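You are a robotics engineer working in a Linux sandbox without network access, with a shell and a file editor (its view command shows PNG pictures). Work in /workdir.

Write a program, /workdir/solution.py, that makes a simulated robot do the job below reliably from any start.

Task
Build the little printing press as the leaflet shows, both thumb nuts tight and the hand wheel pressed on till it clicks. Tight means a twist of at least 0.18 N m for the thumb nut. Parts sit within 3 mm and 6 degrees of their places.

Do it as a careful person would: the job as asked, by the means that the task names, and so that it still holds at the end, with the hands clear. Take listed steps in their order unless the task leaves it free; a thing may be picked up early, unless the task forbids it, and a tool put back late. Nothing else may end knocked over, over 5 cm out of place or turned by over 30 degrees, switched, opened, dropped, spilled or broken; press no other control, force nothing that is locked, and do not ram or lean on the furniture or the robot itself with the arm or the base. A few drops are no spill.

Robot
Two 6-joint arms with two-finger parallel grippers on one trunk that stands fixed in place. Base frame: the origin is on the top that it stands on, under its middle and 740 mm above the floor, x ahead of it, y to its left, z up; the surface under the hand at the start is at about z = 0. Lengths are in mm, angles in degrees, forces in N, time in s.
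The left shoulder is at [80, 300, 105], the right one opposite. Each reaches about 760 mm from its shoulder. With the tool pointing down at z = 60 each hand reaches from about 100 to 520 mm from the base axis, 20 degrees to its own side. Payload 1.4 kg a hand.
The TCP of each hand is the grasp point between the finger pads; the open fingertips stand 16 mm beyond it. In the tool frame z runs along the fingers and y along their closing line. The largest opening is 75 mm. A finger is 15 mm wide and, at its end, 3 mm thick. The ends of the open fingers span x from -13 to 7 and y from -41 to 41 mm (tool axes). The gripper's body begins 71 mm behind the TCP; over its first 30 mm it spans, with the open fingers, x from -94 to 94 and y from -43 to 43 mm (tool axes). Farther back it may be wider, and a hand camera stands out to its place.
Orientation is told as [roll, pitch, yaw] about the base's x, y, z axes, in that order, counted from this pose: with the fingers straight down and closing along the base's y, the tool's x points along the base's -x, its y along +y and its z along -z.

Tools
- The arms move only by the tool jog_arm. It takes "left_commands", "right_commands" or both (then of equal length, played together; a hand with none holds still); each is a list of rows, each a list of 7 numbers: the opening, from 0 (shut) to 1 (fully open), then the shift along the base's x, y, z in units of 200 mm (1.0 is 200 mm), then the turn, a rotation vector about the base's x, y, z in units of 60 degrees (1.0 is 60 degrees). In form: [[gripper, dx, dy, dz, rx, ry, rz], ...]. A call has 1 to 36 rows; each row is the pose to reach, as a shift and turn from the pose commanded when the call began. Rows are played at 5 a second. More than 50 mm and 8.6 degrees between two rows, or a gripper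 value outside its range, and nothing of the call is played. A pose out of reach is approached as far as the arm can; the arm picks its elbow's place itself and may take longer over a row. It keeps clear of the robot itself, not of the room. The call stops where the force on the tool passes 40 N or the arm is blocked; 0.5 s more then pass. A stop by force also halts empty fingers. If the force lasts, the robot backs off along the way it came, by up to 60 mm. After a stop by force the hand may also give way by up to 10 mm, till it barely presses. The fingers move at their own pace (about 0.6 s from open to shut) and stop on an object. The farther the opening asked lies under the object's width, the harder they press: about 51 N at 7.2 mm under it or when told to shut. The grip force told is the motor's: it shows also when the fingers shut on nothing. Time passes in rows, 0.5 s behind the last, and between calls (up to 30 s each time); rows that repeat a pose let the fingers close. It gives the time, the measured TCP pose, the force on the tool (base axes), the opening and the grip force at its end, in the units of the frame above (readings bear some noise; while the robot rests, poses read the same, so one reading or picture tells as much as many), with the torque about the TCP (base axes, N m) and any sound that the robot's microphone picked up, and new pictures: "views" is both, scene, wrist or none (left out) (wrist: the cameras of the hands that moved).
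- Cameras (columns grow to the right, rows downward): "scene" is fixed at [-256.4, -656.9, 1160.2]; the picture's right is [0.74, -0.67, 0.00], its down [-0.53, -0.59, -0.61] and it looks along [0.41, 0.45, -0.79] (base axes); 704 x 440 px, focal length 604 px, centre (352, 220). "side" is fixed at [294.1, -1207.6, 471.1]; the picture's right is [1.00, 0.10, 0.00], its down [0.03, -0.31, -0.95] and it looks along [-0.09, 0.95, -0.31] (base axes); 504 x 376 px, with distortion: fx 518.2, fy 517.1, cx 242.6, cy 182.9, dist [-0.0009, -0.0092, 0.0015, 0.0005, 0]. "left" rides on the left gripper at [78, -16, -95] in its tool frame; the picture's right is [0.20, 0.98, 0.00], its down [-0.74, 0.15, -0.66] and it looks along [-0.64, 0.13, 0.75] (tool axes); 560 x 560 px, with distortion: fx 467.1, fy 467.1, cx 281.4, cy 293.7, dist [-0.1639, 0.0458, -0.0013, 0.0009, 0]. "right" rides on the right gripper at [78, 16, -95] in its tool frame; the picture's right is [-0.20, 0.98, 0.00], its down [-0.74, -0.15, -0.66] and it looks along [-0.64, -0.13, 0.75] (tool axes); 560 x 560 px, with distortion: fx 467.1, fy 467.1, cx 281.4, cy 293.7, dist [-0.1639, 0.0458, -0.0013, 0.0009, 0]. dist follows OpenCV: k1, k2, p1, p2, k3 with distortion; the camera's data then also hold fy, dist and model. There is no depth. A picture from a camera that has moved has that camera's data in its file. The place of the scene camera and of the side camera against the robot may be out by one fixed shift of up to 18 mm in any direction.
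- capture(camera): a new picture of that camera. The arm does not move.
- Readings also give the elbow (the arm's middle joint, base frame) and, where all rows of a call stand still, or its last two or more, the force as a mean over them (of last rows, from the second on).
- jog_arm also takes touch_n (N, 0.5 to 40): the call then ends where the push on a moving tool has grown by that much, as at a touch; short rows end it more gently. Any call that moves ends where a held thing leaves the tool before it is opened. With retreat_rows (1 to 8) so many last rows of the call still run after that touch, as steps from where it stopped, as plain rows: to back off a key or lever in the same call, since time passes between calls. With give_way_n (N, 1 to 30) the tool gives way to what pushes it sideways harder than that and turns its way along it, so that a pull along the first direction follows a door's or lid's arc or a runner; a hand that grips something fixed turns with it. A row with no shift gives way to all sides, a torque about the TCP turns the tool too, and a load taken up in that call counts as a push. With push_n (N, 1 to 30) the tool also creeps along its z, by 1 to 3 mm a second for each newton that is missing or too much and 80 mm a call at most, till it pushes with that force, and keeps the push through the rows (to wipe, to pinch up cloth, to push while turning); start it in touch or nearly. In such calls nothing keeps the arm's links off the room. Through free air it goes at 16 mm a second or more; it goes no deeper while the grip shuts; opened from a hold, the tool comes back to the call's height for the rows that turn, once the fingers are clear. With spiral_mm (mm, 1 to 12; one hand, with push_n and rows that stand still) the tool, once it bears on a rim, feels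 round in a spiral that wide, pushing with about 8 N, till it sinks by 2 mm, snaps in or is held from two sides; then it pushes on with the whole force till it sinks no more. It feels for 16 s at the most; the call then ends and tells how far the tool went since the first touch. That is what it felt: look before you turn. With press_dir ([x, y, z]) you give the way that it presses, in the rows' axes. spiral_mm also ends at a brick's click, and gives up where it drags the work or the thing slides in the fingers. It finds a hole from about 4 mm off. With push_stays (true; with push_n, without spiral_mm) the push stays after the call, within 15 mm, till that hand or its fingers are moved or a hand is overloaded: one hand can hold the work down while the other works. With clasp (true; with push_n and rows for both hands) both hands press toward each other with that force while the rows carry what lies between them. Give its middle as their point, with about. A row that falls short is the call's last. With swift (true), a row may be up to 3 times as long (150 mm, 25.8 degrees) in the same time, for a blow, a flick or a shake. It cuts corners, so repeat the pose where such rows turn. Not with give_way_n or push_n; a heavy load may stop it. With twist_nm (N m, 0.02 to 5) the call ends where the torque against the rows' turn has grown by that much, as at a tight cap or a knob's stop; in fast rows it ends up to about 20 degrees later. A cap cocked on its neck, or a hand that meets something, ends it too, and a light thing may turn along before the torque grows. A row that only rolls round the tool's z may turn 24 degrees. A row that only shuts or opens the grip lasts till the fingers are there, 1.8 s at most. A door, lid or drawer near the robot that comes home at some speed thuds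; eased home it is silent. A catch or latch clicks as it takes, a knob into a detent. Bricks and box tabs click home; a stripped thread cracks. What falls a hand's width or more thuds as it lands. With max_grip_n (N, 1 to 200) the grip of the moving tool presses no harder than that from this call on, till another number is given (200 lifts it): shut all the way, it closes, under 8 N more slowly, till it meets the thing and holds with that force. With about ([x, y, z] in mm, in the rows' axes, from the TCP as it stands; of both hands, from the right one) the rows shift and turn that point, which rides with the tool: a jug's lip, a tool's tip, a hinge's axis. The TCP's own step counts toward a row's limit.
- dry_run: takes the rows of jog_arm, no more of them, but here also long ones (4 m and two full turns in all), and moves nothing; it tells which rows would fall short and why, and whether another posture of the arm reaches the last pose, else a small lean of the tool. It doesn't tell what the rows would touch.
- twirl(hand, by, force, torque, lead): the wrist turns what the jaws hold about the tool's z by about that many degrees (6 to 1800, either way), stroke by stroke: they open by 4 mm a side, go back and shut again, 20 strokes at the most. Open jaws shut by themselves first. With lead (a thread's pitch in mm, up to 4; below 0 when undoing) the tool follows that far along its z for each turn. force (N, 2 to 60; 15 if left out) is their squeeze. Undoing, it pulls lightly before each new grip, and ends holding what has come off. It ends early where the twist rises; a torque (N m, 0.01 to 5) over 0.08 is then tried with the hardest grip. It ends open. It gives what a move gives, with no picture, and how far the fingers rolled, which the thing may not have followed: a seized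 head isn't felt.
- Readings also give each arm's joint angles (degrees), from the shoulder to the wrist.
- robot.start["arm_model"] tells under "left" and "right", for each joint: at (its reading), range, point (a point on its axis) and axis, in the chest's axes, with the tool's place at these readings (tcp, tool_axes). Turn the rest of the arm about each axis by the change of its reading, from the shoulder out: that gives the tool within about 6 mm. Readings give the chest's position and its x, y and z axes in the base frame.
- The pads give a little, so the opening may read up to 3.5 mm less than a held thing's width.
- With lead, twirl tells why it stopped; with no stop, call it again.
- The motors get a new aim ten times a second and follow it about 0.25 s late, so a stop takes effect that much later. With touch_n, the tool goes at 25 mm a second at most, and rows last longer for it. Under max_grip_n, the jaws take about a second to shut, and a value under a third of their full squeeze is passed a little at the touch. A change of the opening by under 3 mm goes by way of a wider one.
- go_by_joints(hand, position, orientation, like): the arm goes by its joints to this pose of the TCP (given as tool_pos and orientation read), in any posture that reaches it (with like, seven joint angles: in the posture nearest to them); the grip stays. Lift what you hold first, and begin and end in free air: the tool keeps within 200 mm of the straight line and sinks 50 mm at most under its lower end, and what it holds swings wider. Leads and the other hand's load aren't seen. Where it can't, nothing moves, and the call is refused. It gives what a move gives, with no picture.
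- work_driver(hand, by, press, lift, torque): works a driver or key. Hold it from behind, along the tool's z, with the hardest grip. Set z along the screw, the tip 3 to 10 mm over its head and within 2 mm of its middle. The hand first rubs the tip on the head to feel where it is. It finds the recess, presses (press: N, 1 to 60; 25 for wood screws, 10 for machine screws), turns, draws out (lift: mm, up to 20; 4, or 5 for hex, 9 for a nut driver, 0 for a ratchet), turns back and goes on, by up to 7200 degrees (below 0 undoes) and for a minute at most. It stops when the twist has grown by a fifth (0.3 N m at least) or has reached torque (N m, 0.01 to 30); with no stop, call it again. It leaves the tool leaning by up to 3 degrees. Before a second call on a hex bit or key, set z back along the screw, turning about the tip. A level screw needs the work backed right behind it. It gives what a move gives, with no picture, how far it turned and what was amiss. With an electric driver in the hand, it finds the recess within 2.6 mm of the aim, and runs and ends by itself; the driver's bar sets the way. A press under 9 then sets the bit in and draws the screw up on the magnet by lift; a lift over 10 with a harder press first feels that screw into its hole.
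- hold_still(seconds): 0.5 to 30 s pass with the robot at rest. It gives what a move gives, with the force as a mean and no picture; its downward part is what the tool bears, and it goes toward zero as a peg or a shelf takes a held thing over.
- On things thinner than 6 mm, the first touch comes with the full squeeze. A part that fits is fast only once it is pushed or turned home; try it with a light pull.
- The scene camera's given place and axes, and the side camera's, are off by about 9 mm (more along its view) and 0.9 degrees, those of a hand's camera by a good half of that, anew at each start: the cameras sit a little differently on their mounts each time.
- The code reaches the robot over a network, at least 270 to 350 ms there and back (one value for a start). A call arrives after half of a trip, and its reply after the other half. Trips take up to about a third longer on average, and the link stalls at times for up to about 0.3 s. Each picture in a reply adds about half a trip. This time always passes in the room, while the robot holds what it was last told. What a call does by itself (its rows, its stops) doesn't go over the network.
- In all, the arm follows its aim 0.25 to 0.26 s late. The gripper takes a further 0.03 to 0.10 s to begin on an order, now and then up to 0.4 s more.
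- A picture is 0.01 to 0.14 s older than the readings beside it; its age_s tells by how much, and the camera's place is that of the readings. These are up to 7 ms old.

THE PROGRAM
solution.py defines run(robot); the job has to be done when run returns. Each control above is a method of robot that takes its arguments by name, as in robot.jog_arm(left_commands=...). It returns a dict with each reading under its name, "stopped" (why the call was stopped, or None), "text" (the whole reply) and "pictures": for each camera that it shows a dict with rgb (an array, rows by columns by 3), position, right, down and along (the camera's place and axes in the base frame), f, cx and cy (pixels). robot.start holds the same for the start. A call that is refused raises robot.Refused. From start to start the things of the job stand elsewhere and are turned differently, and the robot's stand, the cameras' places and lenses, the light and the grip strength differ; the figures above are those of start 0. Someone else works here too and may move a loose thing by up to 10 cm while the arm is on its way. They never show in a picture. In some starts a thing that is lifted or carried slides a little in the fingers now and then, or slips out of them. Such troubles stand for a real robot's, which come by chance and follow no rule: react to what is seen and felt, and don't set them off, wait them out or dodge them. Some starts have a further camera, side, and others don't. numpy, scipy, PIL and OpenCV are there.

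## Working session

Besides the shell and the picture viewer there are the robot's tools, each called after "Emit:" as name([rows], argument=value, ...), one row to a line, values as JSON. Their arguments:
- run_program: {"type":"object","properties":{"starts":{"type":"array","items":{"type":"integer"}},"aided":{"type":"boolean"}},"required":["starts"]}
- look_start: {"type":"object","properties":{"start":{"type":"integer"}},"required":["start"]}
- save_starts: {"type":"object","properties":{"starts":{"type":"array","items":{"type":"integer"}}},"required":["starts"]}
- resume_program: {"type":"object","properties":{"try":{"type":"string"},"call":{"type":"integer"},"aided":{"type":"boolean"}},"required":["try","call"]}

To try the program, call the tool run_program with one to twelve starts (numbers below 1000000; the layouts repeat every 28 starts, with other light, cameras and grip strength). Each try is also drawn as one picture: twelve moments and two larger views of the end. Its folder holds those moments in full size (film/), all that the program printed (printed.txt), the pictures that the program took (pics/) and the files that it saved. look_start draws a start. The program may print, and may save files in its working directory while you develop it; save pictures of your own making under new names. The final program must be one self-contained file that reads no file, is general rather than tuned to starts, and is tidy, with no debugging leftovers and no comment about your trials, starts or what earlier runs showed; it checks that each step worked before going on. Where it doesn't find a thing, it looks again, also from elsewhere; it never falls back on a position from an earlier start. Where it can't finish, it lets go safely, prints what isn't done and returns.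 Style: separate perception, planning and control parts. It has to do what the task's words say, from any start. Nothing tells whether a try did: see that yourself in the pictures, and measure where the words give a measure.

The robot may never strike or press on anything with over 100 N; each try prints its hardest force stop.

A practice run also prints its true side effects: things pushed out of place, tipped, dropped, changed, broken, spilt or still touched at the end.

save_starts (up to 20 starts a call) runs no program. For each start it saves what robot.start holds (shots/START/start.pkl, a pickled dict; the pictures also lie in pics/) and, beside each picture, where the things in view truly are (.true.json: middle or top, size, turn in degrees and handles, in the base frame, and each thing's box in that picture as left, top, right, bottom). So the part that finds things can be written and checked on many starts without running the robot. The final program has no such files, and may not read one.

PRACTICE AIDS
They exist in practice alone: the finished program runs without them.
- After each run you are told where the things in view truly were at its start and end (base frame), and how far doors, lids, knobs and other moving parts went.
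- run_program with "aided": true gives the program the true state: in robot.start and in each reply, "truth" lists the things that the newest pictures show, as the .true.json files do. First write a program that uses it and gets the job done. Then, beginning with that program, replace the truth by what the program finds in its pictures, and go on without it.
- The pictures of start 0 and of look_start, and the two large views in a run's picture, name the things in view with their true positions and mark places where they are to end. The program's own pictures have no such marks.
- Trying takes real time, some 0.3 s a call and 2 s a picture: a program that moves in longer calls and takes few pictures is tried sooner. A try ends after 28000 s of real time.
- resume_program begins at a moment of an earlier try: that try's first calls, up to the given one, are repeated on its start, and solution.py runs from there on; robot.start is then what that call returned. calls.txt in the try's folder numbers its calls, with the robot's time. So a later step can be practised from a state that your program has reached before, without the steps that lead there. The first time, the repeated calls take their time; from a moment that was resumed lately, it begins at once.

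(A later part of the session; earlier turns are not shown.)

```bash
cd /workdir; wc -l src/*.py; ls; ls runs 2>/dev/null | tail -15; cat tmp/dev.py | head -120
```

```text
Ctx6: Builder/Hands rewritten; tmp/full.py = instrumented full run (solution.py: full(robot[,(run,ck)])), tmp/mock1.py N smoke test.
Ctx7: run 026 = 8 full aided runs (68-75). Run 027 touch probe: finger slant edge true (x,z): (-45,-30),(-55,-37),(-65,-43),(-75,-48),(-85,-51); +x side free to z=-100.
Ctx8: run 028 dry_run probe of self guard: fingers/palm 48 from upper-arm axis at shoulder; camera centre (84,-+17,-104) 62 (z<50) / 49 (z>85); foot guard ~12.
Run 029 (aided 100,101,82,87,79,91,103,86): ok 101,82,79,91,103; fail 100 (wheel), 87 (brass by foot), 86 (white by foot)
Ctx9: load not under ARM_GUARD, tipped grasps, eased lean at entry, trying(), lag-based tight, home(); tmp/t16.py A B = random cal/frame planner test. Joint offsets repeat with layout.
   113 src/p00_geometry.py
    84 src/p10_kinematics.py
   112 src/p15_shapes.py
   239 src/p16_parts.py
   204 src/p20_camera.py
   156 src/p30_calibration.py
   122 src/p40_fitting.py
    92 src/p50_scene.py
   281 src/p55_finding.py
   254 src/p60_clearance.py
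    61 src/p62_survey.py
   344 src/p65_grasps.py
    29 src/p67_strokes.py
   198 src/p70_arm.py
   184 src/p80_eyes.py
   407 src/p85_hands.py
   172 src/p90_builder.py
  3052 total
build.py
dev.txt
pics
runs
shots
solution.py
src
start0
tmp
029_start86
029_start87
029_start91
030_start112
030_start113
030_start114
030_start115
030_start116
030_start117
030_start118
030_start120
030_start121
030_start122
030_start123
030_start128
"""Development harness: recording proxy, checkpoints, truth seeding."""
import sys,pickle,time,copyreg,os,traceback; sys.path.insert(0,'/workdir/tmp')
import lib
from tru import *
KINDS={k.name:k for k in STOCK}
def get_kind(n): return KINDS[n]
copyreg.pickle(Kind,lambda k:(get_kind,(k.name,)))
SHAPES={k.name:k.shape for k in STOCK}; SHAPES.update(mast=MAST,palm=PALM,back=CAMERA_BRACKET,motor=HAND_MOTOR,foot=ARM_FOOT)
for d,n in ((FINGERS,'f'),(FINGERTIPS,'t'),(FINGER_ROOTS,'r'),(ARM_LINKS,'l')):
    for k,v in d.items(): SHAPES[n+str(k)]=v
SID={id(v):k for k,v in SHAPES.items()}
class Pk(pickle.Pickler):
    def persistent_id(s,o):
        if isinstance(o,Rec): return 'robot'
        if isinstance(o,Shape): return SID.get(id(o))
class Un(pickle.Unpickler):
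    robot=None
    def persistent_load(s,k): return s.robot if k=='robot' else SHAPES[k]
def _ss(s,d):
    s.__dict__.update(d); s.middle=(s.low+s.high)/2; s.radius=float(np.linalg.norm(s.corners-s.middle,axis=1).max())
Shape.__setstate__=_ss
def dump(o,fn):
    with open(fn,'wb') as f: Pk(f).dump(o)
def _bs(s,d):
    s.__dict__.update(d); s.__dict__.setdefault("failures",[])
Builder.__setstate__=_bs
def undump(fn,robot=None):
    with open(fn,'rb') as f: u=Un(f); u.robot=robot; return u.load()
class Rec:
    def __init__(s,r): s.r=r; s.start=r.start; s.Refused=r.Refused; s.n=0; s.log=[]; s.truth=r.start.get('truth'); s.last=None
    def __getattr__(s,name):
        f=getattr(s.r,name)
        def call(**k):
            s.n+=1
            if time.time()-T0>LIMIT[0] and not (name=='capture' and k.get('camera')=='scene'): raise TimeoutError('dev limit')
            rep=f(**k); s.last=rep
            if 'truth' in rep: s.truth=rep['truth']
            s.log.append((s.n,name,k,{a:b for a,b in rep.items() if a!='pictures'}))
            return rep
        return call
T0=time.time(); LIMIT=[5000]
def say(*a):
    with open('dev.txt','a') as f: print('[%d %.0f/%.0fs]'%(R.n if R else 0,time.process_time(),time.time()-T0),*a,file=f)
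R=None; PICS=[]
def hook_pictures():
    place=Arm.place
    def place2(s,p):
        place(s,p)
        if not hasattr(p,'num'): p.num=len(PICS); p.hand=s.hand; p.call=R.n; p.truth=R.truth; PICS.append(None); keep.append(p)
    Arm.place=place2
keep=[]
def flush():
    os.makedirs('P',exist_ok=True)
    while keep:
        p=keep.pop(0); d=dict(p.__dict__); d['rgb']=cv2.imencode('.png',p.rgb)[1]; d['blocked']=cv2.imencode('.png',p.blocked.astype(np.uint8))[1]
        dump(d,'P/%03d.pkl'%p.num)
def folder(run,start=None):
    import glob
    return glob.glob('/workdir/runs/%03d_start%s'%(run,'*' if start is None else start))[0]
def getpic(run,n,start=None):
    d=undump(folder(run,start)+'/P/%03d.pkl'%n); p=Picture.__new__(Picture); p.__dict__.update(d)
    p.rgb=cv2.imdecode(d['rgb'],1); p.blocked=cv2.imdecode(d['blocked'],0)>0; return p
def begin(robot):
    global R
    R=Rec(robot); hook_pictures(); return R
def finish():
    flush(); pickle.dump(R.log,open('log.pkl','wb'))
def checkpoint(b,name):
    flush(); dump((b,R.n,len(PICS)),'ck_%s.pkl'%name); say('CK',name,'call',R.n)
def restore(run,name):
    b,R.n,n=undump(folder(run,int(os.getcwd().split('start')[-1]))+'/ck_%s.pkl'%name,R); PICS.extend([None]*n); return b
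def truth_to_world(cal,st):
    B=board_pose(st['truth'])@shift(15.3,0,0)
    t=read_pose(st,cal.hand); d=cal.tool(backward(cal.hand,t))[:3,3]-apply(inverse(B),t[:3,3])
    return shift(*np.round(d[:2]/50)*50)@inverse(B)
def err(b,thing,tr=None):
    """error of a thing against the newest truth (in the thing's true axes)"""
    ts=[t for t in truth_things(tr or R.truth,b.W) if t.kind is thing.kind]
    if not ts: return None
    t=min(ts,key=lambda t:np.linalg.norm(t.middle-thing.middle))
    return np.r_[thing.middle-t.middle,gap(thing.kind.nearest(thing.pose,t.pose),t.pose)[1]].round(1)
def seeded(b):
    b.W=truth_to_world(b.arms[0].calibration,R.start); n=int(os.getcwd().split('start')[-1])%28
    tr=pickle.load(open('/workdir/tmp/T.pkl','rb'))[n]; seed(b.scene,tr,b.W)
lib.note=lambda *a: say(' ',*[round(x,2) if isinstance(x,float) else x for x in a])
lib.describe=rel
lib.print=lambda *a: say('PRINT',*a)
def _sb(s,*a): say('  !!',*a)
Setback.__init__=_sb
def seat_err(b,th):
    f=[t for t in truth_things(R.truth) if t.kind is FRAME]; ts=[t for t in truth_things(R.truth) if t.kind is th.kind]
    if not f or not ts: return None
    return min(((apply(inverse(f[0].pose),t.middle)-apply(th.seat,th.kind.middle)).round(1) for t in ts),key=np.linalg.norm)
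def relocate(b,th):
    for _ in range(3):
        if b.locate(th): return True
        ts=[t for t in truth_things(R.truth,b.W) if t.kind is th.kind]
        say('reseed'); 
        if ts: th.pose=min(ts,key=lambda t:np.linalg.norm(t.middle-th.middle)).pose
    return False
```

```bash
cd /workdir; sed -i 's/LIMIT=\[5000\]/LIMIT=[9000]/' tmp/dev.py; cat src/p90_builder.py; cat tmp/full.py
```

```text
# =============================================================================
# CONTROL: the steps of the leaflet
# =============================================================================

ATTEMPTS = 8
TOLERANCE = 3.0         # mm


class Builder(Hands):

    def free_seats(self, thing):
        filled = [(t.kind, t.seat) for t in self.scene.built() if t is not thing]
        return [SeatTable(thing.kind, seat, filled) for seat in thing.kind.seats
                if not any(kind is thing.kind and np.array_equal(seat, taken) for kind, taken in filled)]

    def convey(self, thing, tables):
        """Takes a part, changing hands or grasps as needed, until it is held fit for a seat; with none, puts it aside."""
        next_arm, moved = None, [thing]
        for _ in range(12):
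            if thing.seat is None and not any(arm.load for arm in self.arms):
                self.locate(thing, next_arm)
            transfer = Transfer(self.arms, self.scene, thing, tables, self.failures)
            chain = transfer.plan()
            note("plan", chain and [describe(h) for h in chain])
            if chain is None:
                neighbours = [t for t in self.scene.neighbours(thing) if t not in moved]
                if transfer.holder or not (tables and neighbours):
                    break
                moved += neighbours[:1]
                self.convey(neighbours[0], [])
            elif not transfer.holder:
                with self.trying(chain[0]):
                    self.take(thing, chain[0], transfer.approach(chain[0])[0])
            elif chain[0].table:
                return chain[0]
            else:
                with self.trying(chain[0]):
                    self.leave(chain[0])
                if len(chain) == 1:
                    return None
                next_arm = chain[1].arm
        raise Setback(f"the hands find no way to move the {thing.kind.name}")

    def empty_hands(self, but=None):
        self.note_losses()
        for arm in self.arms:
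            if arm.load and arm.load.thing is not but:
                self.convey(arm.load.thing, [])

    def clear_around_press(self):
        """Puts aside the parts that the growing press would shut in."""
        for thing in self.scene.neighbours(self.scene.frame):
            later = copy(self.scene)
            later.fixtures = self.scene.fixtures + finished_press(self.scene)
            if thing.kind is not BED and not Transfer(self.arms, later, thing, []).taking():
                with suppress(Setback):
                    self.convey(thing, [])

    def sits(self, thing):
        """Looks whether a part is in its seat. One that is not to be seen there is sought elsewhere."""
        kind, fit = thing.kind, self.examine(thing, seated_pose)
        if fit is None:
            return True     # no camera can show it, so what was felt in fitting it has to do
        if fit.score < WELL_SEEN:
            self.scene.place(thing, self.seek(kind, thing.middle))
            thing.seat = None
            return False
        self.scene.place(thing, fit.pose)
        offset, angle = self.scene.misfit(thing)
        note("sits", offset, angle)
        return bool((np.r_[np.abs(offset[:2]), offset[2], angle] < kind.leeway).all())

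    def lies_true(self, thing, distance):
        offset, angle = self.scene.misfit(thing)
        return np.linalg.norm(offset[:2]) < distance and angle < 1.8 * distance

    def nudge(self, thing, move):
        """Grips a part where it is, makes a move with that arm and lets go; False if no hand can grip it."""
        transfer = Transfer(self.arms, self.scene, thing, [], self.failures)
        handling = transfer.taking()
        note("nudge", handling and describe(handling))
        if handling is None:
            return False
        opening = transfer.approach(handling)[0]
        with suppress(Setback), self.trying(handling):
            self.grip(thing, handling, opening)
            try:
                move(handling.arm)
            finally:
                self.let_go(handling.arm, opening)
        return True

    def centre(self, thing):
        """Slides a part that lies loose in the press until it is seen well within the tolerance."""
        for _ in range(4):
            if self.lies_true(thing, TOLERANCE / 2) or not self.nudge(thing, self.slide_home):
                return
            self.look_over(thing, fitter=seated_pose)

    def stands_proud(self, thing):
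        """Whether a part that slides down the frame has got into its guides but not to their end."""
        if thing.seat is None or not thing.kind.guided or thing.kind in (NUT, WHEEL):
            return False
        return thing.kind.leeway[2] < self.scene.misfit(thing)[0][2] < thing.kind.close_fit - thing.kind.sink

    def review(self):
        """Sees to the parts that lie loose in the press, as later steps may have moved them."""
        for thing in sorted((t for t in self.scene.built() if t.kind.slides), key=lambda t: t.seat[2, 3]):
            self.look_over(thing, fitter=seated_pose)
            note("review", thing.kind.name, *self.scene.misfit(thing))
            self.centre(thing)

    def put_in(self, thing):
        handling = self.convey(thing, self.free_seats(thing))
        with self.trying(handling):
            Fitting(self, handling).carry_out()
            if not (self.sits(thing) or self.stands_proud(thing) and self.nudge(thing, self.push_home) and self.sits(thing)):
                raise Setback(f"the {thing.kind.name} is not in its place")

    def attempt(self, thing):
        if thing.seat is None or not self.sits(thing):
            self.put_in(thing)
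        if thing.kind.slides:
            self.centre(thing)
        if thing.kind is NUT:
            self.tighten(thing)
            if not self.sits(thing) or self.scene.misfit(thing)[0][2] > TOLERANCE - 0.5:
                raise Setback("the thumb nut is not down on the bridge")
        if thing.kind is WHEEL and not any(arm.clicked for arm in self.arms):
            raise Setback("the hand wheel has not clicked")

    def build_in(self, thing):
        """One part's step of the leaflet, tried anew after each setback."""
        for count in range(ATTEMPTS):
            try:
                self.empty_hands(but=thing)
                if count:
                    self.locate(self.scene.frame)
                return self.attempt(thing)
            except Setback as setback:
                print(f"Setback with the {thing.kind.name}: {setback}.")
        raise Setback(f"the {thing.kind.name} could not be built in")

    def build(self):
        """Goes through the leaflet's steps in their order, and ends with the hands empty and clear."""
        undone = STOCK[1:]
        try:
            self.take_stock()
            for kind in dict.fromkeys(undone):
                if kind is BED:
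                    self.clear_around_press()
                if kind is BRIDGE:
                    self.review()
                for thing in [t for t in self.scene.things if t.kind is kind]:
                    self.build_in(thing)
                    undone.remove(kind)
            self.review()
            undone = [t.kind for t in self.scene.built() if t.kind.slides and not self.lies_true(t, TOLERANCE)]
            if undone:
                raise Setback("not all parts lie in their places")
            print("The press is built.")
        except Setback as setback:
            print(f"Stopped, as {setback}. Not done: {', '.join(kind.name for kind in undone)}.")
        with suppress(Setback):
            self.empty_hands()
        for arm in self.arms:
            with suppress(Setback):
                self.park(arm)


def run(robot):
    Builder(robot).build()
"""Instrumented full run."""
from dev import *
import dev,resource,noway
def frame_table(tr):
    T=truth_things(tr); f=[t for t in T if t.kind is FRAME]
    if not f: return 'no frame in truth'
    out=[]
    for t,raw in zip(T,[t for t in tr if t['name'] in NAMES]):
        if t.kind is FRAME: continue
        l=inverse(f[0].pose)@t.pose
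        if t.kind is BLACK: l=l@shift(10)@shift(-10)
        mid=apply(inverse(f[0].pose),raw['centre'])
        s=min(t.kind.seats,key=lambda s:np.linalg.norm(mid-apply(s,t.kind.middle))); d=mid-apply(s,t.kind.middle)
        yaw=0 if t.kind is NUT else wrap(heading(l),180)
        out.append('%s%s/%.0f/%s'%(t.kind.name[:5],d.round(1).tolist(),yaw,raw.get('tilt')) if np.linalg.norm(d)<40 else t.kind.name[:5]+':loose')
    return ' '.join(out).replace(', ',',')
def instrument():
    noway.hook(say)
    ts=Builder.take_stock
    def take_stock(b):
        if b.scene.things: return
        ts(b); R=dev.R; b.done=[]
        if R.truth:
            b.W=truth_to_world(b.arms[0].calibration,R.start); tr=pickle.load(open('/workdir/tmp/T.pkl','rb'))[int(os.getcwd().split('start')[-1])%28]
            say('STOCK',' '.join('%s%s'%(t.kind.name[:5],err(b,t,tr) if t.lying else 'MISSING') for t in b.scene.things))
        checkpoint(b,'stock')
    Builder.take_stock=take_stock
    bi=Builder.build_in
    def build_in(b,th):
        if th in b.done: return
        name=th.kind.name.split()[0]+str(sum(t.kind is th.kind for t in b.done)); say('BEGIN',name)
        bi(b,th); b.done.append(th)
        say('DONE',name,dev.R.truth and seat_err(b,th),'rss',resource.getrusage(0).ru_maxrss//1024); checkpoint(b,name)
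    Builder.build_in=build_in
    lk=Workplace.look
    def look(b,arm):
        if len(keep)>8: flush()
        p=lk(b,arm); p_last[0]=p.num; return p
    Workplace.look=look
    lib.note=lambda *a: say(' p%d'%p_last[0],*[round(x,2) if isinstance(x,float) else x.round(1) if isinstance(x,np.ndarray) else x for x in a])
p_last=[0]
def full(robot,resume=None):
    R=begin(robot); instrument()
    try:
        b=restore(*resume) if resume else Builder(R)
        b.build()
    except Exception: say('CRASH',traceback.format_exc())
    try:
        R.capture(camera='scene'); say('END',R.truth and frame_table(R.truth))
    except Exception: say('CRASH',traceback.format_exc())
    finish()
```

```bash
cd /workdir; cat src/p85_hands.py
```

```text
# =============================================================================
# CONTROL: taking, leaving and fitting parts
# =============================================================================

IN_HAND = (1.5, 0.4, 1.0, 0.7, 3.0, 0.7)        # how far a held part may be from where it is thought to be
SLID_IN_HAND = (6.0, 0.6, 5.0, 1.5, 12.0, 1.5)
TAP_FORCE = 2.2         # N
SEATING_FORCE = 2.5     # N
RUN_UP = 6.0
MOST_PRESS = 14.0       # N
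TRIAL_PULL = 26.0       # how far the soft arm draws at a part to find out whether it is fast
NUT_TURNS = 6.0
SEATED = 0.18           # N m: the twist that shows a nut to have reached the bridge
TIGHT = 0.35            # N m: the twist that it is drawn to, well above the 0.18 asked for
TIGHT_LAG = 3.2         # degrees by which the soft wrist falls behind under that twist


def note(*words):
    pass


class Search:
    """Where to try next for an opening that was missed; each miss makes the places around it less likely."""

    def __init__(self, way_out, doubt=0.9, window=0.55):
        steps = np.arange(-3, 3.01, 0.15)
        across = swing(Z, way_out)[:, :2].T
        self.places, self.window = np.array(list(itertools.product(steps, steps))) @ across, window
        self.chance = np.exp(-0.5 * (self.places ** 2).sum(1) / doubt ** 2)

    def hits(self, aims):
        return np.exp(-(np.linalg.norm(self.places - aims[..., None, :], axis=-1) / self.window) ** 3)

    def next(self):
        return self.places[np.argmax(self.hits(self.places) @ self.chance)]

    def missed(self, aim):
        self.chance *= 1 - 0.85 * self.hits(aim)


class Hands(Workplace):
    """Single handlings of parts. Each is checked; a failed one ends in free air and raises Setback."""

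    def __init__(self, robot):
        super().__init__(robot)
        self.failures = []

    @contextmanager
    def trying(self, handling):
        """Notes the tool's pose in a handling that ends in a setback, so that others are preferred from then on."""
        try:
            yield
        except Setback:
            self.failures.append(handling.tool)
            raise

    def as_read(self, arm, picture, t):
        """A pose seen in a picture that was just taken, as the arm's readings have it."""
        return arm.tool @ inverse(picture.tool) @ t

    def sight_frame(self, arm, picture):
        fit = frame_fit(self.scene, [picture])
        note("frame", fit.score, fit.support, difference(self.scene.frame.pose, fit.pose) / RADIANS)
        if fit.support > 60 and fit.score < 0.3:
            raise Setback("the frame is no longer where it was")
        return self.as_read(arm, picture, fit.pose)

    def see_load(self, arm, picture):
        """Measures how the held part sits in the fingers; one that cannot be made out counts as held askew."""
        load = arm.load
        kind, expected = load.thing.kind, picture.tool @ load.pose
        if not arm.holding:
            raise Setback(f"the {kind.name} has slipped out of the fingers")
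        if load.grasp.skew:
            return
        fit = fit_unless_moved(kind.shape, expected, [picture], *(belief(b, picture.tool) for b in (IN_HAND, SLID_IN_HAND)))
        note("in hand", fit.score, fit.support, difference(load.pose, inverse(picture.tool) @ fit.pose) / RADIANS, arm.opening)
        if abs(arm.opening - load.grasp.width + 1) > 4.5 or (fit.support > 30 and fit.score < 0.3):
            load.grasp = replace(load.grasp, skew=True)
        else:
            load.pose = inverse(picture.tool) @ kind.nearest(fit.pose, expected)

    def close_on(self, arm, tool, grasp):
        for back, tolerance in ((18, 1.5), (0, 1.0)):
            arm.line(tool @ shift(z=-back))
            arm.settle(tolerance)
            if gap(arm.tool, arm.aim)[0] > 4:
                raise Setback("the fingers have met something on their way")
        arm.set_opening(0)
        note("closed", arm.opening, grasp.width, difference(tool, arm.tool) / RADIANS)
        if abs(arm.opening - grasp.width + 1) > (15 if grasp.skew else 4.5):
            raise Setback("the fingers did not close on the part")

    def grip(self, thing, handling, opening):
        """Comes to a part, looks at it once more and closes the fingers on it."""
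        arm, kind, grasp = handling.arm, thing.kind, handling.grasp
        arm.set_opening(opening)
        self.go(arm, within_reach(arm, handling.tool @ shift(z=-BACK_OFF)))
        picture = self.look(arm)
        fit = fit_shape(kind.shape, thing.pose, [picture], belief((1.2, 1.2, 0.4, 0.7, 0.7, 2)))
        note("pregrasp", fit.score, fit.support, difference(thing.pose, fit.pose) / RADIANS)
        if fit.support > 30 and fit.score < 0.35:
            raise Setback(f"the {kind.name} is no longer where it was")
        correction = self.as_read(arm, picture, kind.nearest(fit.pose, thing.pose)) @ inverse(thing.pose)
        try:
            self.close_on(arm, correction @ handling.tool, grasp)
        except Setback:
            self.let_go(arm, opening)
            raise
        arm.load, thing.lying = Load(thing, inverse(grasp.tool), grasp), False

    def take(self, thing, handling, opening):
        """Grips a part and draws it clear of the ground, or out of the frame."""
        arm, kind = handling.arm, thing.kind
        self.grip(thing, handling, opening)
        if thing.seat is None:
            arm.draw(45 * Z)
        elif not self.pull_out(arm, kind.entry + HOVER):
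            self.let_go(arm, opening)
            raise Setback(f"the {kind.name} is stuck")
        thing.seat = None
        arm.settle(4)
        self.see_load(arm, self.look(arm))

    def slide_home(self, arm):
        """Slides a gripped flat part that lies a little off its seat to where it belongs, without lifting it."""
        kind, home, slack = arm.load.thing.kind, self.scene.home(arm.load.thing), arm.bias
        for _ in range(4):
            picture = self.look(arm)
            self.see_load(arm, picture)
            now = arm.tool @ arm.load.pose
            goal = kind.nearest(self.sight_frame(arm, picture) @ home, now)
            (start, end), angle = (apply(t, kind.middle)[:2] for t in (now, goal)), heading(goal @ inverse(now))
            note("slide", end - start, angle)
            if np.linalg.norm(end - start) < 0.7 and abs(angle) < 1.5:
                break
            arm.line(shift(*end) @ turn(Z, angle) @ shift(*-start) @ arm.tool, speed=0.1)
            arm.settle(0.5, apply(arm.load.pose, kind.middle))
        arm.bias = slack

    def push_home(self, arm):
        """Presses down a gripped part that has stopped short of its seat."""
        thing = arm.load.thing
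        down = shift(z=-self.scene.misfit(thing)[0][2]) @ arm.tool
        arm.press(down, apply(arm.load.pose, thing.kind.middle), -2 * SEATING_FORCE * Z)

    def pull_out(self, arm, distance):
        """Draws the held part out of the frame the way it went in; False if it is fast."""
        out, start = self.scene.frame.pose[:3, :3] @ arm.load.thing.kind.way_out, arm.tool
        arm.draw(TRIAL_PULL * out)
        note("pull", (arm.aim - arm.tool)[:3, 3] @ out)
        if (arm.aim - arm.tool)[:3, 3] @ out > TRIAL_PULL / 2:
            arm.line(start)
            return False
        arm.draw(max(distance - TRIAL_PULL, 0) * out + APPROACH * Z)
        return True

    def let_go(self, arm, opening, way=None):
        """Opens the fingers and draws them back, along the tool unless a way is given."""
        if arm.load:
            arm.load.thing.pose, arm.load.thing.lying = arm.tool @ arm.load.pose, True
        arm.load = None
        arm.line(arm.tool)
        arm.set_opening(opening)
        arm.rest, arm.bias = arm.sent, np.zeros(6)
        arm.draw(-BACK_OFF * arm.tool[:3, 2] if way is None else way)

    def leave(self, handling):
        """Sets the held part down at a free place."""
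        arm, load = handling.arm, handling.arm.load
        self.go(arm, within_reach(arm, shift(z=BACK_OFF) @ handling.tool))
        self.see_load(arm, self.look(arm))
        tool = handling.part @ inverse(load.pose)
        tool = shift(z=max(0.0, self.scene.ground(tool[:3, 3]) + 0.5 - lowest_point(tool, arm.opening))) @ tool
        arm.line(shift(z=5) @ tool)
        arm.settle(1.5)
        arm.line(shift(z=-2) @ tool, speed=0.1)
        self.let_go(arm, min(load.grasp.width + 14, MAX_OPENING))

    def note_losses(self):
        """Finds out whether the hands still hold their parts; a lost one is to be sought under the hand."""
        for arm in self.arms:
            if arm.load:
                arm.set_opening(0)
                if not arm.holding:
                    thing = arm.load.thing
                    thing.pose, thing.seat = shift(*arm.tool[:2, 3], BOARD_TOP) @ thing.kind.standing(Z), None
                    arm.load = None

    def tighten(self, nut):
        """Runs a nut down its stud and draws it tight."""
        seat = self.scene.frame.pose @ nut.seat
        strokes = plan_strokes([Room(arm, self.scene, [nut], arm.other.parking) for arm in self.arms], seat)
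        if strokes is None:
            raise Setback("neither arm can turn the thumb nut")
        arm = strokes.arm
        note("strokes", arm.hand, strokes.angle, angle_between(strokes.tool[:3, 2], -Z))
        arm.set_opening(TURNING_OPENING)
        self.go(arm, within_reach(arm, shift(z=35) @ seat @ strokes.tool))
        axis = self.sight_frame(arm, self.look(arm)) @ nut.seat
        turning = Turning(arm, axis, shift(z=1) @ axis @ strokes.tool, strokes.angle)
        try:
            arm.line(turning.tool)
            arm.settle()
            arm.set_opening(0)
            turning.tighten(self.scene.misfit(nut)[0][2])
        finally:
            self.let_go(arm, TURNING_OPENING, 30 * Z)


class Fitting:
    """Brings a held part to its seat, steering by the frame as the hand's own camera sees it."""

    def __init__(self, hands, handling):
        self.hands, self.arm, self.load, self.table = hands, handling.arm, handling.arm.load, handling.table
        self.kind, self.frame = self.load.thing.kind, hands.scene.frame.pose
        self.seat = inverse(self.frame) @ handling.part

    @property
    def pivot(self):
        return apply(self.load.pose, self.kind.nose)

    @property
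    def out(self):
        return self.frame[:3, :3] @ self.kind.way_out

    @property
    def grasp_at_seat(self):
        return self.seat @ inverse(self.load.pose), self.load.grasp.width

    def tool_at(self, height, aside=0.0):
        tool = self.frame @ pose(height * self.kind.way_out + aside) @ self.seat @ inverse(self.load.pose)
        return eased(self.arm, tool, self.pivot, np.arange(0, MOST_LEAN + 2, 0.5))

    def position(self):
        """The part's distance from its seat, and its offset across the way there."""
        part = inverse(self.frame) @ self.arm.tool @ self.load.pose
        offset = apply(part, self.kind.nose) - apply(self.seat, self.kind.nose)
        height = float(offset @ self.kind.way_out)
        return height, offset - height * self.kind.way_out

    def hover(self, height, aside=0.0, tolerance=1.0):
        self.arm.line(self.tool_at(height, aside))
        self.arm.settle(tolerance, self.pivot)

    def sight(self):
        picture = self.hands.look(self.arm)
        self.hands.see_load(self.arm, picture)
        if self.load.grasp.skew or np.isinf(self.table.cost(*self.grasp_at_seat, held=True)):
            raise Setback(f"the {self.kind.name} has slid too far in the fingers")
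        self.frame = self.hands.sight_frame(self.arm, picture)

    def tap(self, aside, level):
        """Presses the part lightly against the opening; returns its position then."""
        arm, kind = self.arm, self.kind
        ready = self.tool_at(level + (5 if kind is WHEEL else 3), aside)
        arm.line(pose(RUN_UP * self.out) @ ready, ready)
        arm.settle(0.8, self.pivot, RUN_UP * self.out)
        softness = arm.compliance(self.pivot, self.out)
        arm.press(self.tool_at(level - 3, aside), self.pivot, -(TAP_FORCE + (kind.sink - 3) / softness) * self.out)
        note("tap", aside, round(softness, 1), round(self.position()[0] - level, 1), self.position()[1])
        return self.position()

    def enter(self, tries=20):
        """Taps around the expected place until the part sinks into its close fit."""
        search, level, drift = Search(self.kind.way_out), self.kind.close_fit, np.zeros(3)
        if self.kind is NUT:
            level = max(self.tap(3 * s * X, level)[0] for s in BOTH)
        for count in range(1, tries + 1):
            aim = search.next()
            height, offset = self.tap(aim - drift, level)
            if height < level - self.kind.sink:
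                return offset
            search.missed(offset)
            drift = np.clip(drift + 0.3 * (offset - aim), -2.5, 2.5)
            if count % 4 == 0:
                self.hover(self.kind.close_fit + HOVER)
                self.sight()
        raise Setback(f"the {self.kind.name} does not go in")

    def lower(self, aside):
        """Goes down to the seat, or as near as the hand can; an unguided part is set right on the way."""
        height = min(self.table.release(*self.grasp_at_seat)[0], self.kind.drop + SPARE_DROP)
        if self.kind.guided:
            force = SEATING_FORCE * (height == 0)
            self.arm.press(self.tool_at(height or -1.5, aside), self.pivot, -force * self.out, 0.15)
            return
        self.hover(height + HOVER)
        self.sight()
        aside = np.zeros(3)
        for _ in range(3):
            self.hover(height or 3, aside, 0.6)
            if height == 0:
                self.arm.line(self.tool_at(-2, aside), speed=0.1)
            note("set", aside, *self.position())
            if np.linalg.norm(self.position()[1]) < 0.8:
                break
            aside -= 0.6 * self.position()[1]

    def start_thread(self, aside):
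        axis = pose(apply(self.arm.tool, self.pivot))
        Turning(self.arm, axis, self.arm.tool, FIRST_STROKE).turn(FIRST_STROKE, 3, SEATED, 5)

    def press_on(self, aside):
        """Presses harder and harder until the part clicks."""
        arm, force = self.arm, 0.0
        arm.line(self.tool_at(0, aside), speed=0.1)
        home, push = arm.rest, arm.push(self.pivot, -self.out)
        while not arm.clicked and force < MOST_PRESS:
            arm.follow([home + push * f for f in force + np.arange(0.5, 2.1, 0.5)])
            force += 2
            note("press", force, *self.position(), arm.heard)
        arm.follow([home + push * f for f in np.arange(force, -0.1, -1.0)])
        if not arm.clicked:
            raise Setback(f"the {self.kind.name} does not click")

    def back_out(self):
        """Takes the part back into free air; False if it is fast."""
        short = self.kind.entry + HOVER - self.position()[0]
        if short > HOVER + 1:
            return self.hands.pull_out(self.arm, short)
        self.arm.draw(max(short, 0) * self.out + APPROACH * Z)
        return True

    def release(self):
        height, thing = self.position()[0], self.load.thing
        note("release", *self.position())
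        way = None if self.kind is WHEEL else (self.kind.entry + 20 - height) * self.out
        self.hands.let_go(self.arm, self.table.widest(*self.grasp_at_seat), way)
        thing.pose, thing.seat = self.hands.scene.frame.pose @ self.seat, self.table.seat

    def carry_out(self):
        """Fits the part and lets it go. After a setback it is drawn out again, unless it is fast or gone."""
        arm, kind = self.arm, self.kind
        self.hands.go(arm, within_reach(arm, shift(z=APPROACH) @ self.tool_at(kind.entry + HOVER)))
        self.sight()
        arm.heard.clear()
        try:
            for height in sorted({kind.entry, kind.close_fit or kind.entry}, reverse=True):
                self.hover(height + HOVER)
                self.sight()
            aside = self.enter() if kind.close_fit else np.zeros(3)
            {NUT: self.start_thread, WHEEL: self.press_on}.get(kind, self.lower)(aside)
        except Setback:
            arm.set_opening(0)
            if arm.holding and not arm.clicked and self.back_out():
                raise
        self.release()


class Turning:
    """Turns a nut on its stud with strokes about the stud's axis, along which the tool need not lie."""

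    def __init__(self, arm, axis, tool, stroke):
        self.arm, self.axis, self.tool, self.stroke = arm, axis, tool, stroke
        self.turned, self.lower = 0.0, 0.0

    @property
    def angle(self):
        return wrap(-heading(self.arm.tool @ inverse(self.tool)) - self.stroke / 2) + self.stroke / 2

    def postures(self, end, degrees_per_row, press=0.0):
        start = self.angle
        pace = np.convolve(np.ones(int(abs(end - start) / degrees_per_row) + 1), [1, 1])
        angles = start + (end - start) * np.cumsum(pace) / pace.sum()
        tools = [shift(z=-press - self.lower) @ clockwise(self.axis, a) @ self.tool for a in angles]
        return [within_limits(self.arm.calibration.joints(t), 0.3) for t in tools]

    def turn(self, most, degrees_per_row, torque, press=0.0):
        """Turns on within the stroke; False if the torque was reached."""
        start, end = self.angle, min(self.angle + most, self.stroke)
        free = self.arm.follow(self.postures(end, degrees_per_row, press), twist_nm=torque) and self.angle > end - TIGHT_LAG
        self.turned += self.angle - start
        note("turn", self.turned, torque, free, (apply(self.arm.tool @ inverse(self.tool), self.axis[:3, 3]) - self.axis[:3, 3]).round(1))
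        return free

    def grip_anew(self):
        """Opens, goes back to where a stroke begins and shuts; learns how far friction leaves the hand too high."""
        here, back = self.postures(self.angle, 1)[-1:], self.postures(0, 7.8)
        wide = TURNING_OPENING / MAX_OPENING
        self.arm.follow(here * 2 + back + back[-1:] * 4, [0.0] + [wide] * (len(back) + 3) + [0.0] * 2)
        self.lower = float(np.clip(self.lower + 0.6 * (self.arm.tool[2, 3] - self.tool[2, 3]), -5, 7))

    def tighten(self, height):
        """Runs the nut down from a height, then turns slowly until it resists in two grips, one after the other."""
        creep, stops, left = 0.0, 0, 360 * height
        while stops < 2:
            if self.angle > self.stroke - 8:
                self.grip_anew()
            if abs(self.arm.opening - NUT.grips[0].width + 1) > 3.5:
                raise Setback("the thumb nut is not between the fingers")
            if self.turned > left + 720:
                raise Setback("the thumb nut does not get tight")
            before = self.turned
            if creep <= 0:
                near = self.turned + self.stroke > left - 360
                creep, stops = (0.0 if self.turn(360, 5.0 if near else 7.5, SEATED, 2.0) else 60.0), 0
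            elif self.turn(20, 1.2, TIGHT):
                creep -= max(self.turned - before, 1.0)
            else:
                creep, stops = 40.0, stops + 1
                if stops < 2:
                    self.grip_anew()


def describe(h):
    return None
```

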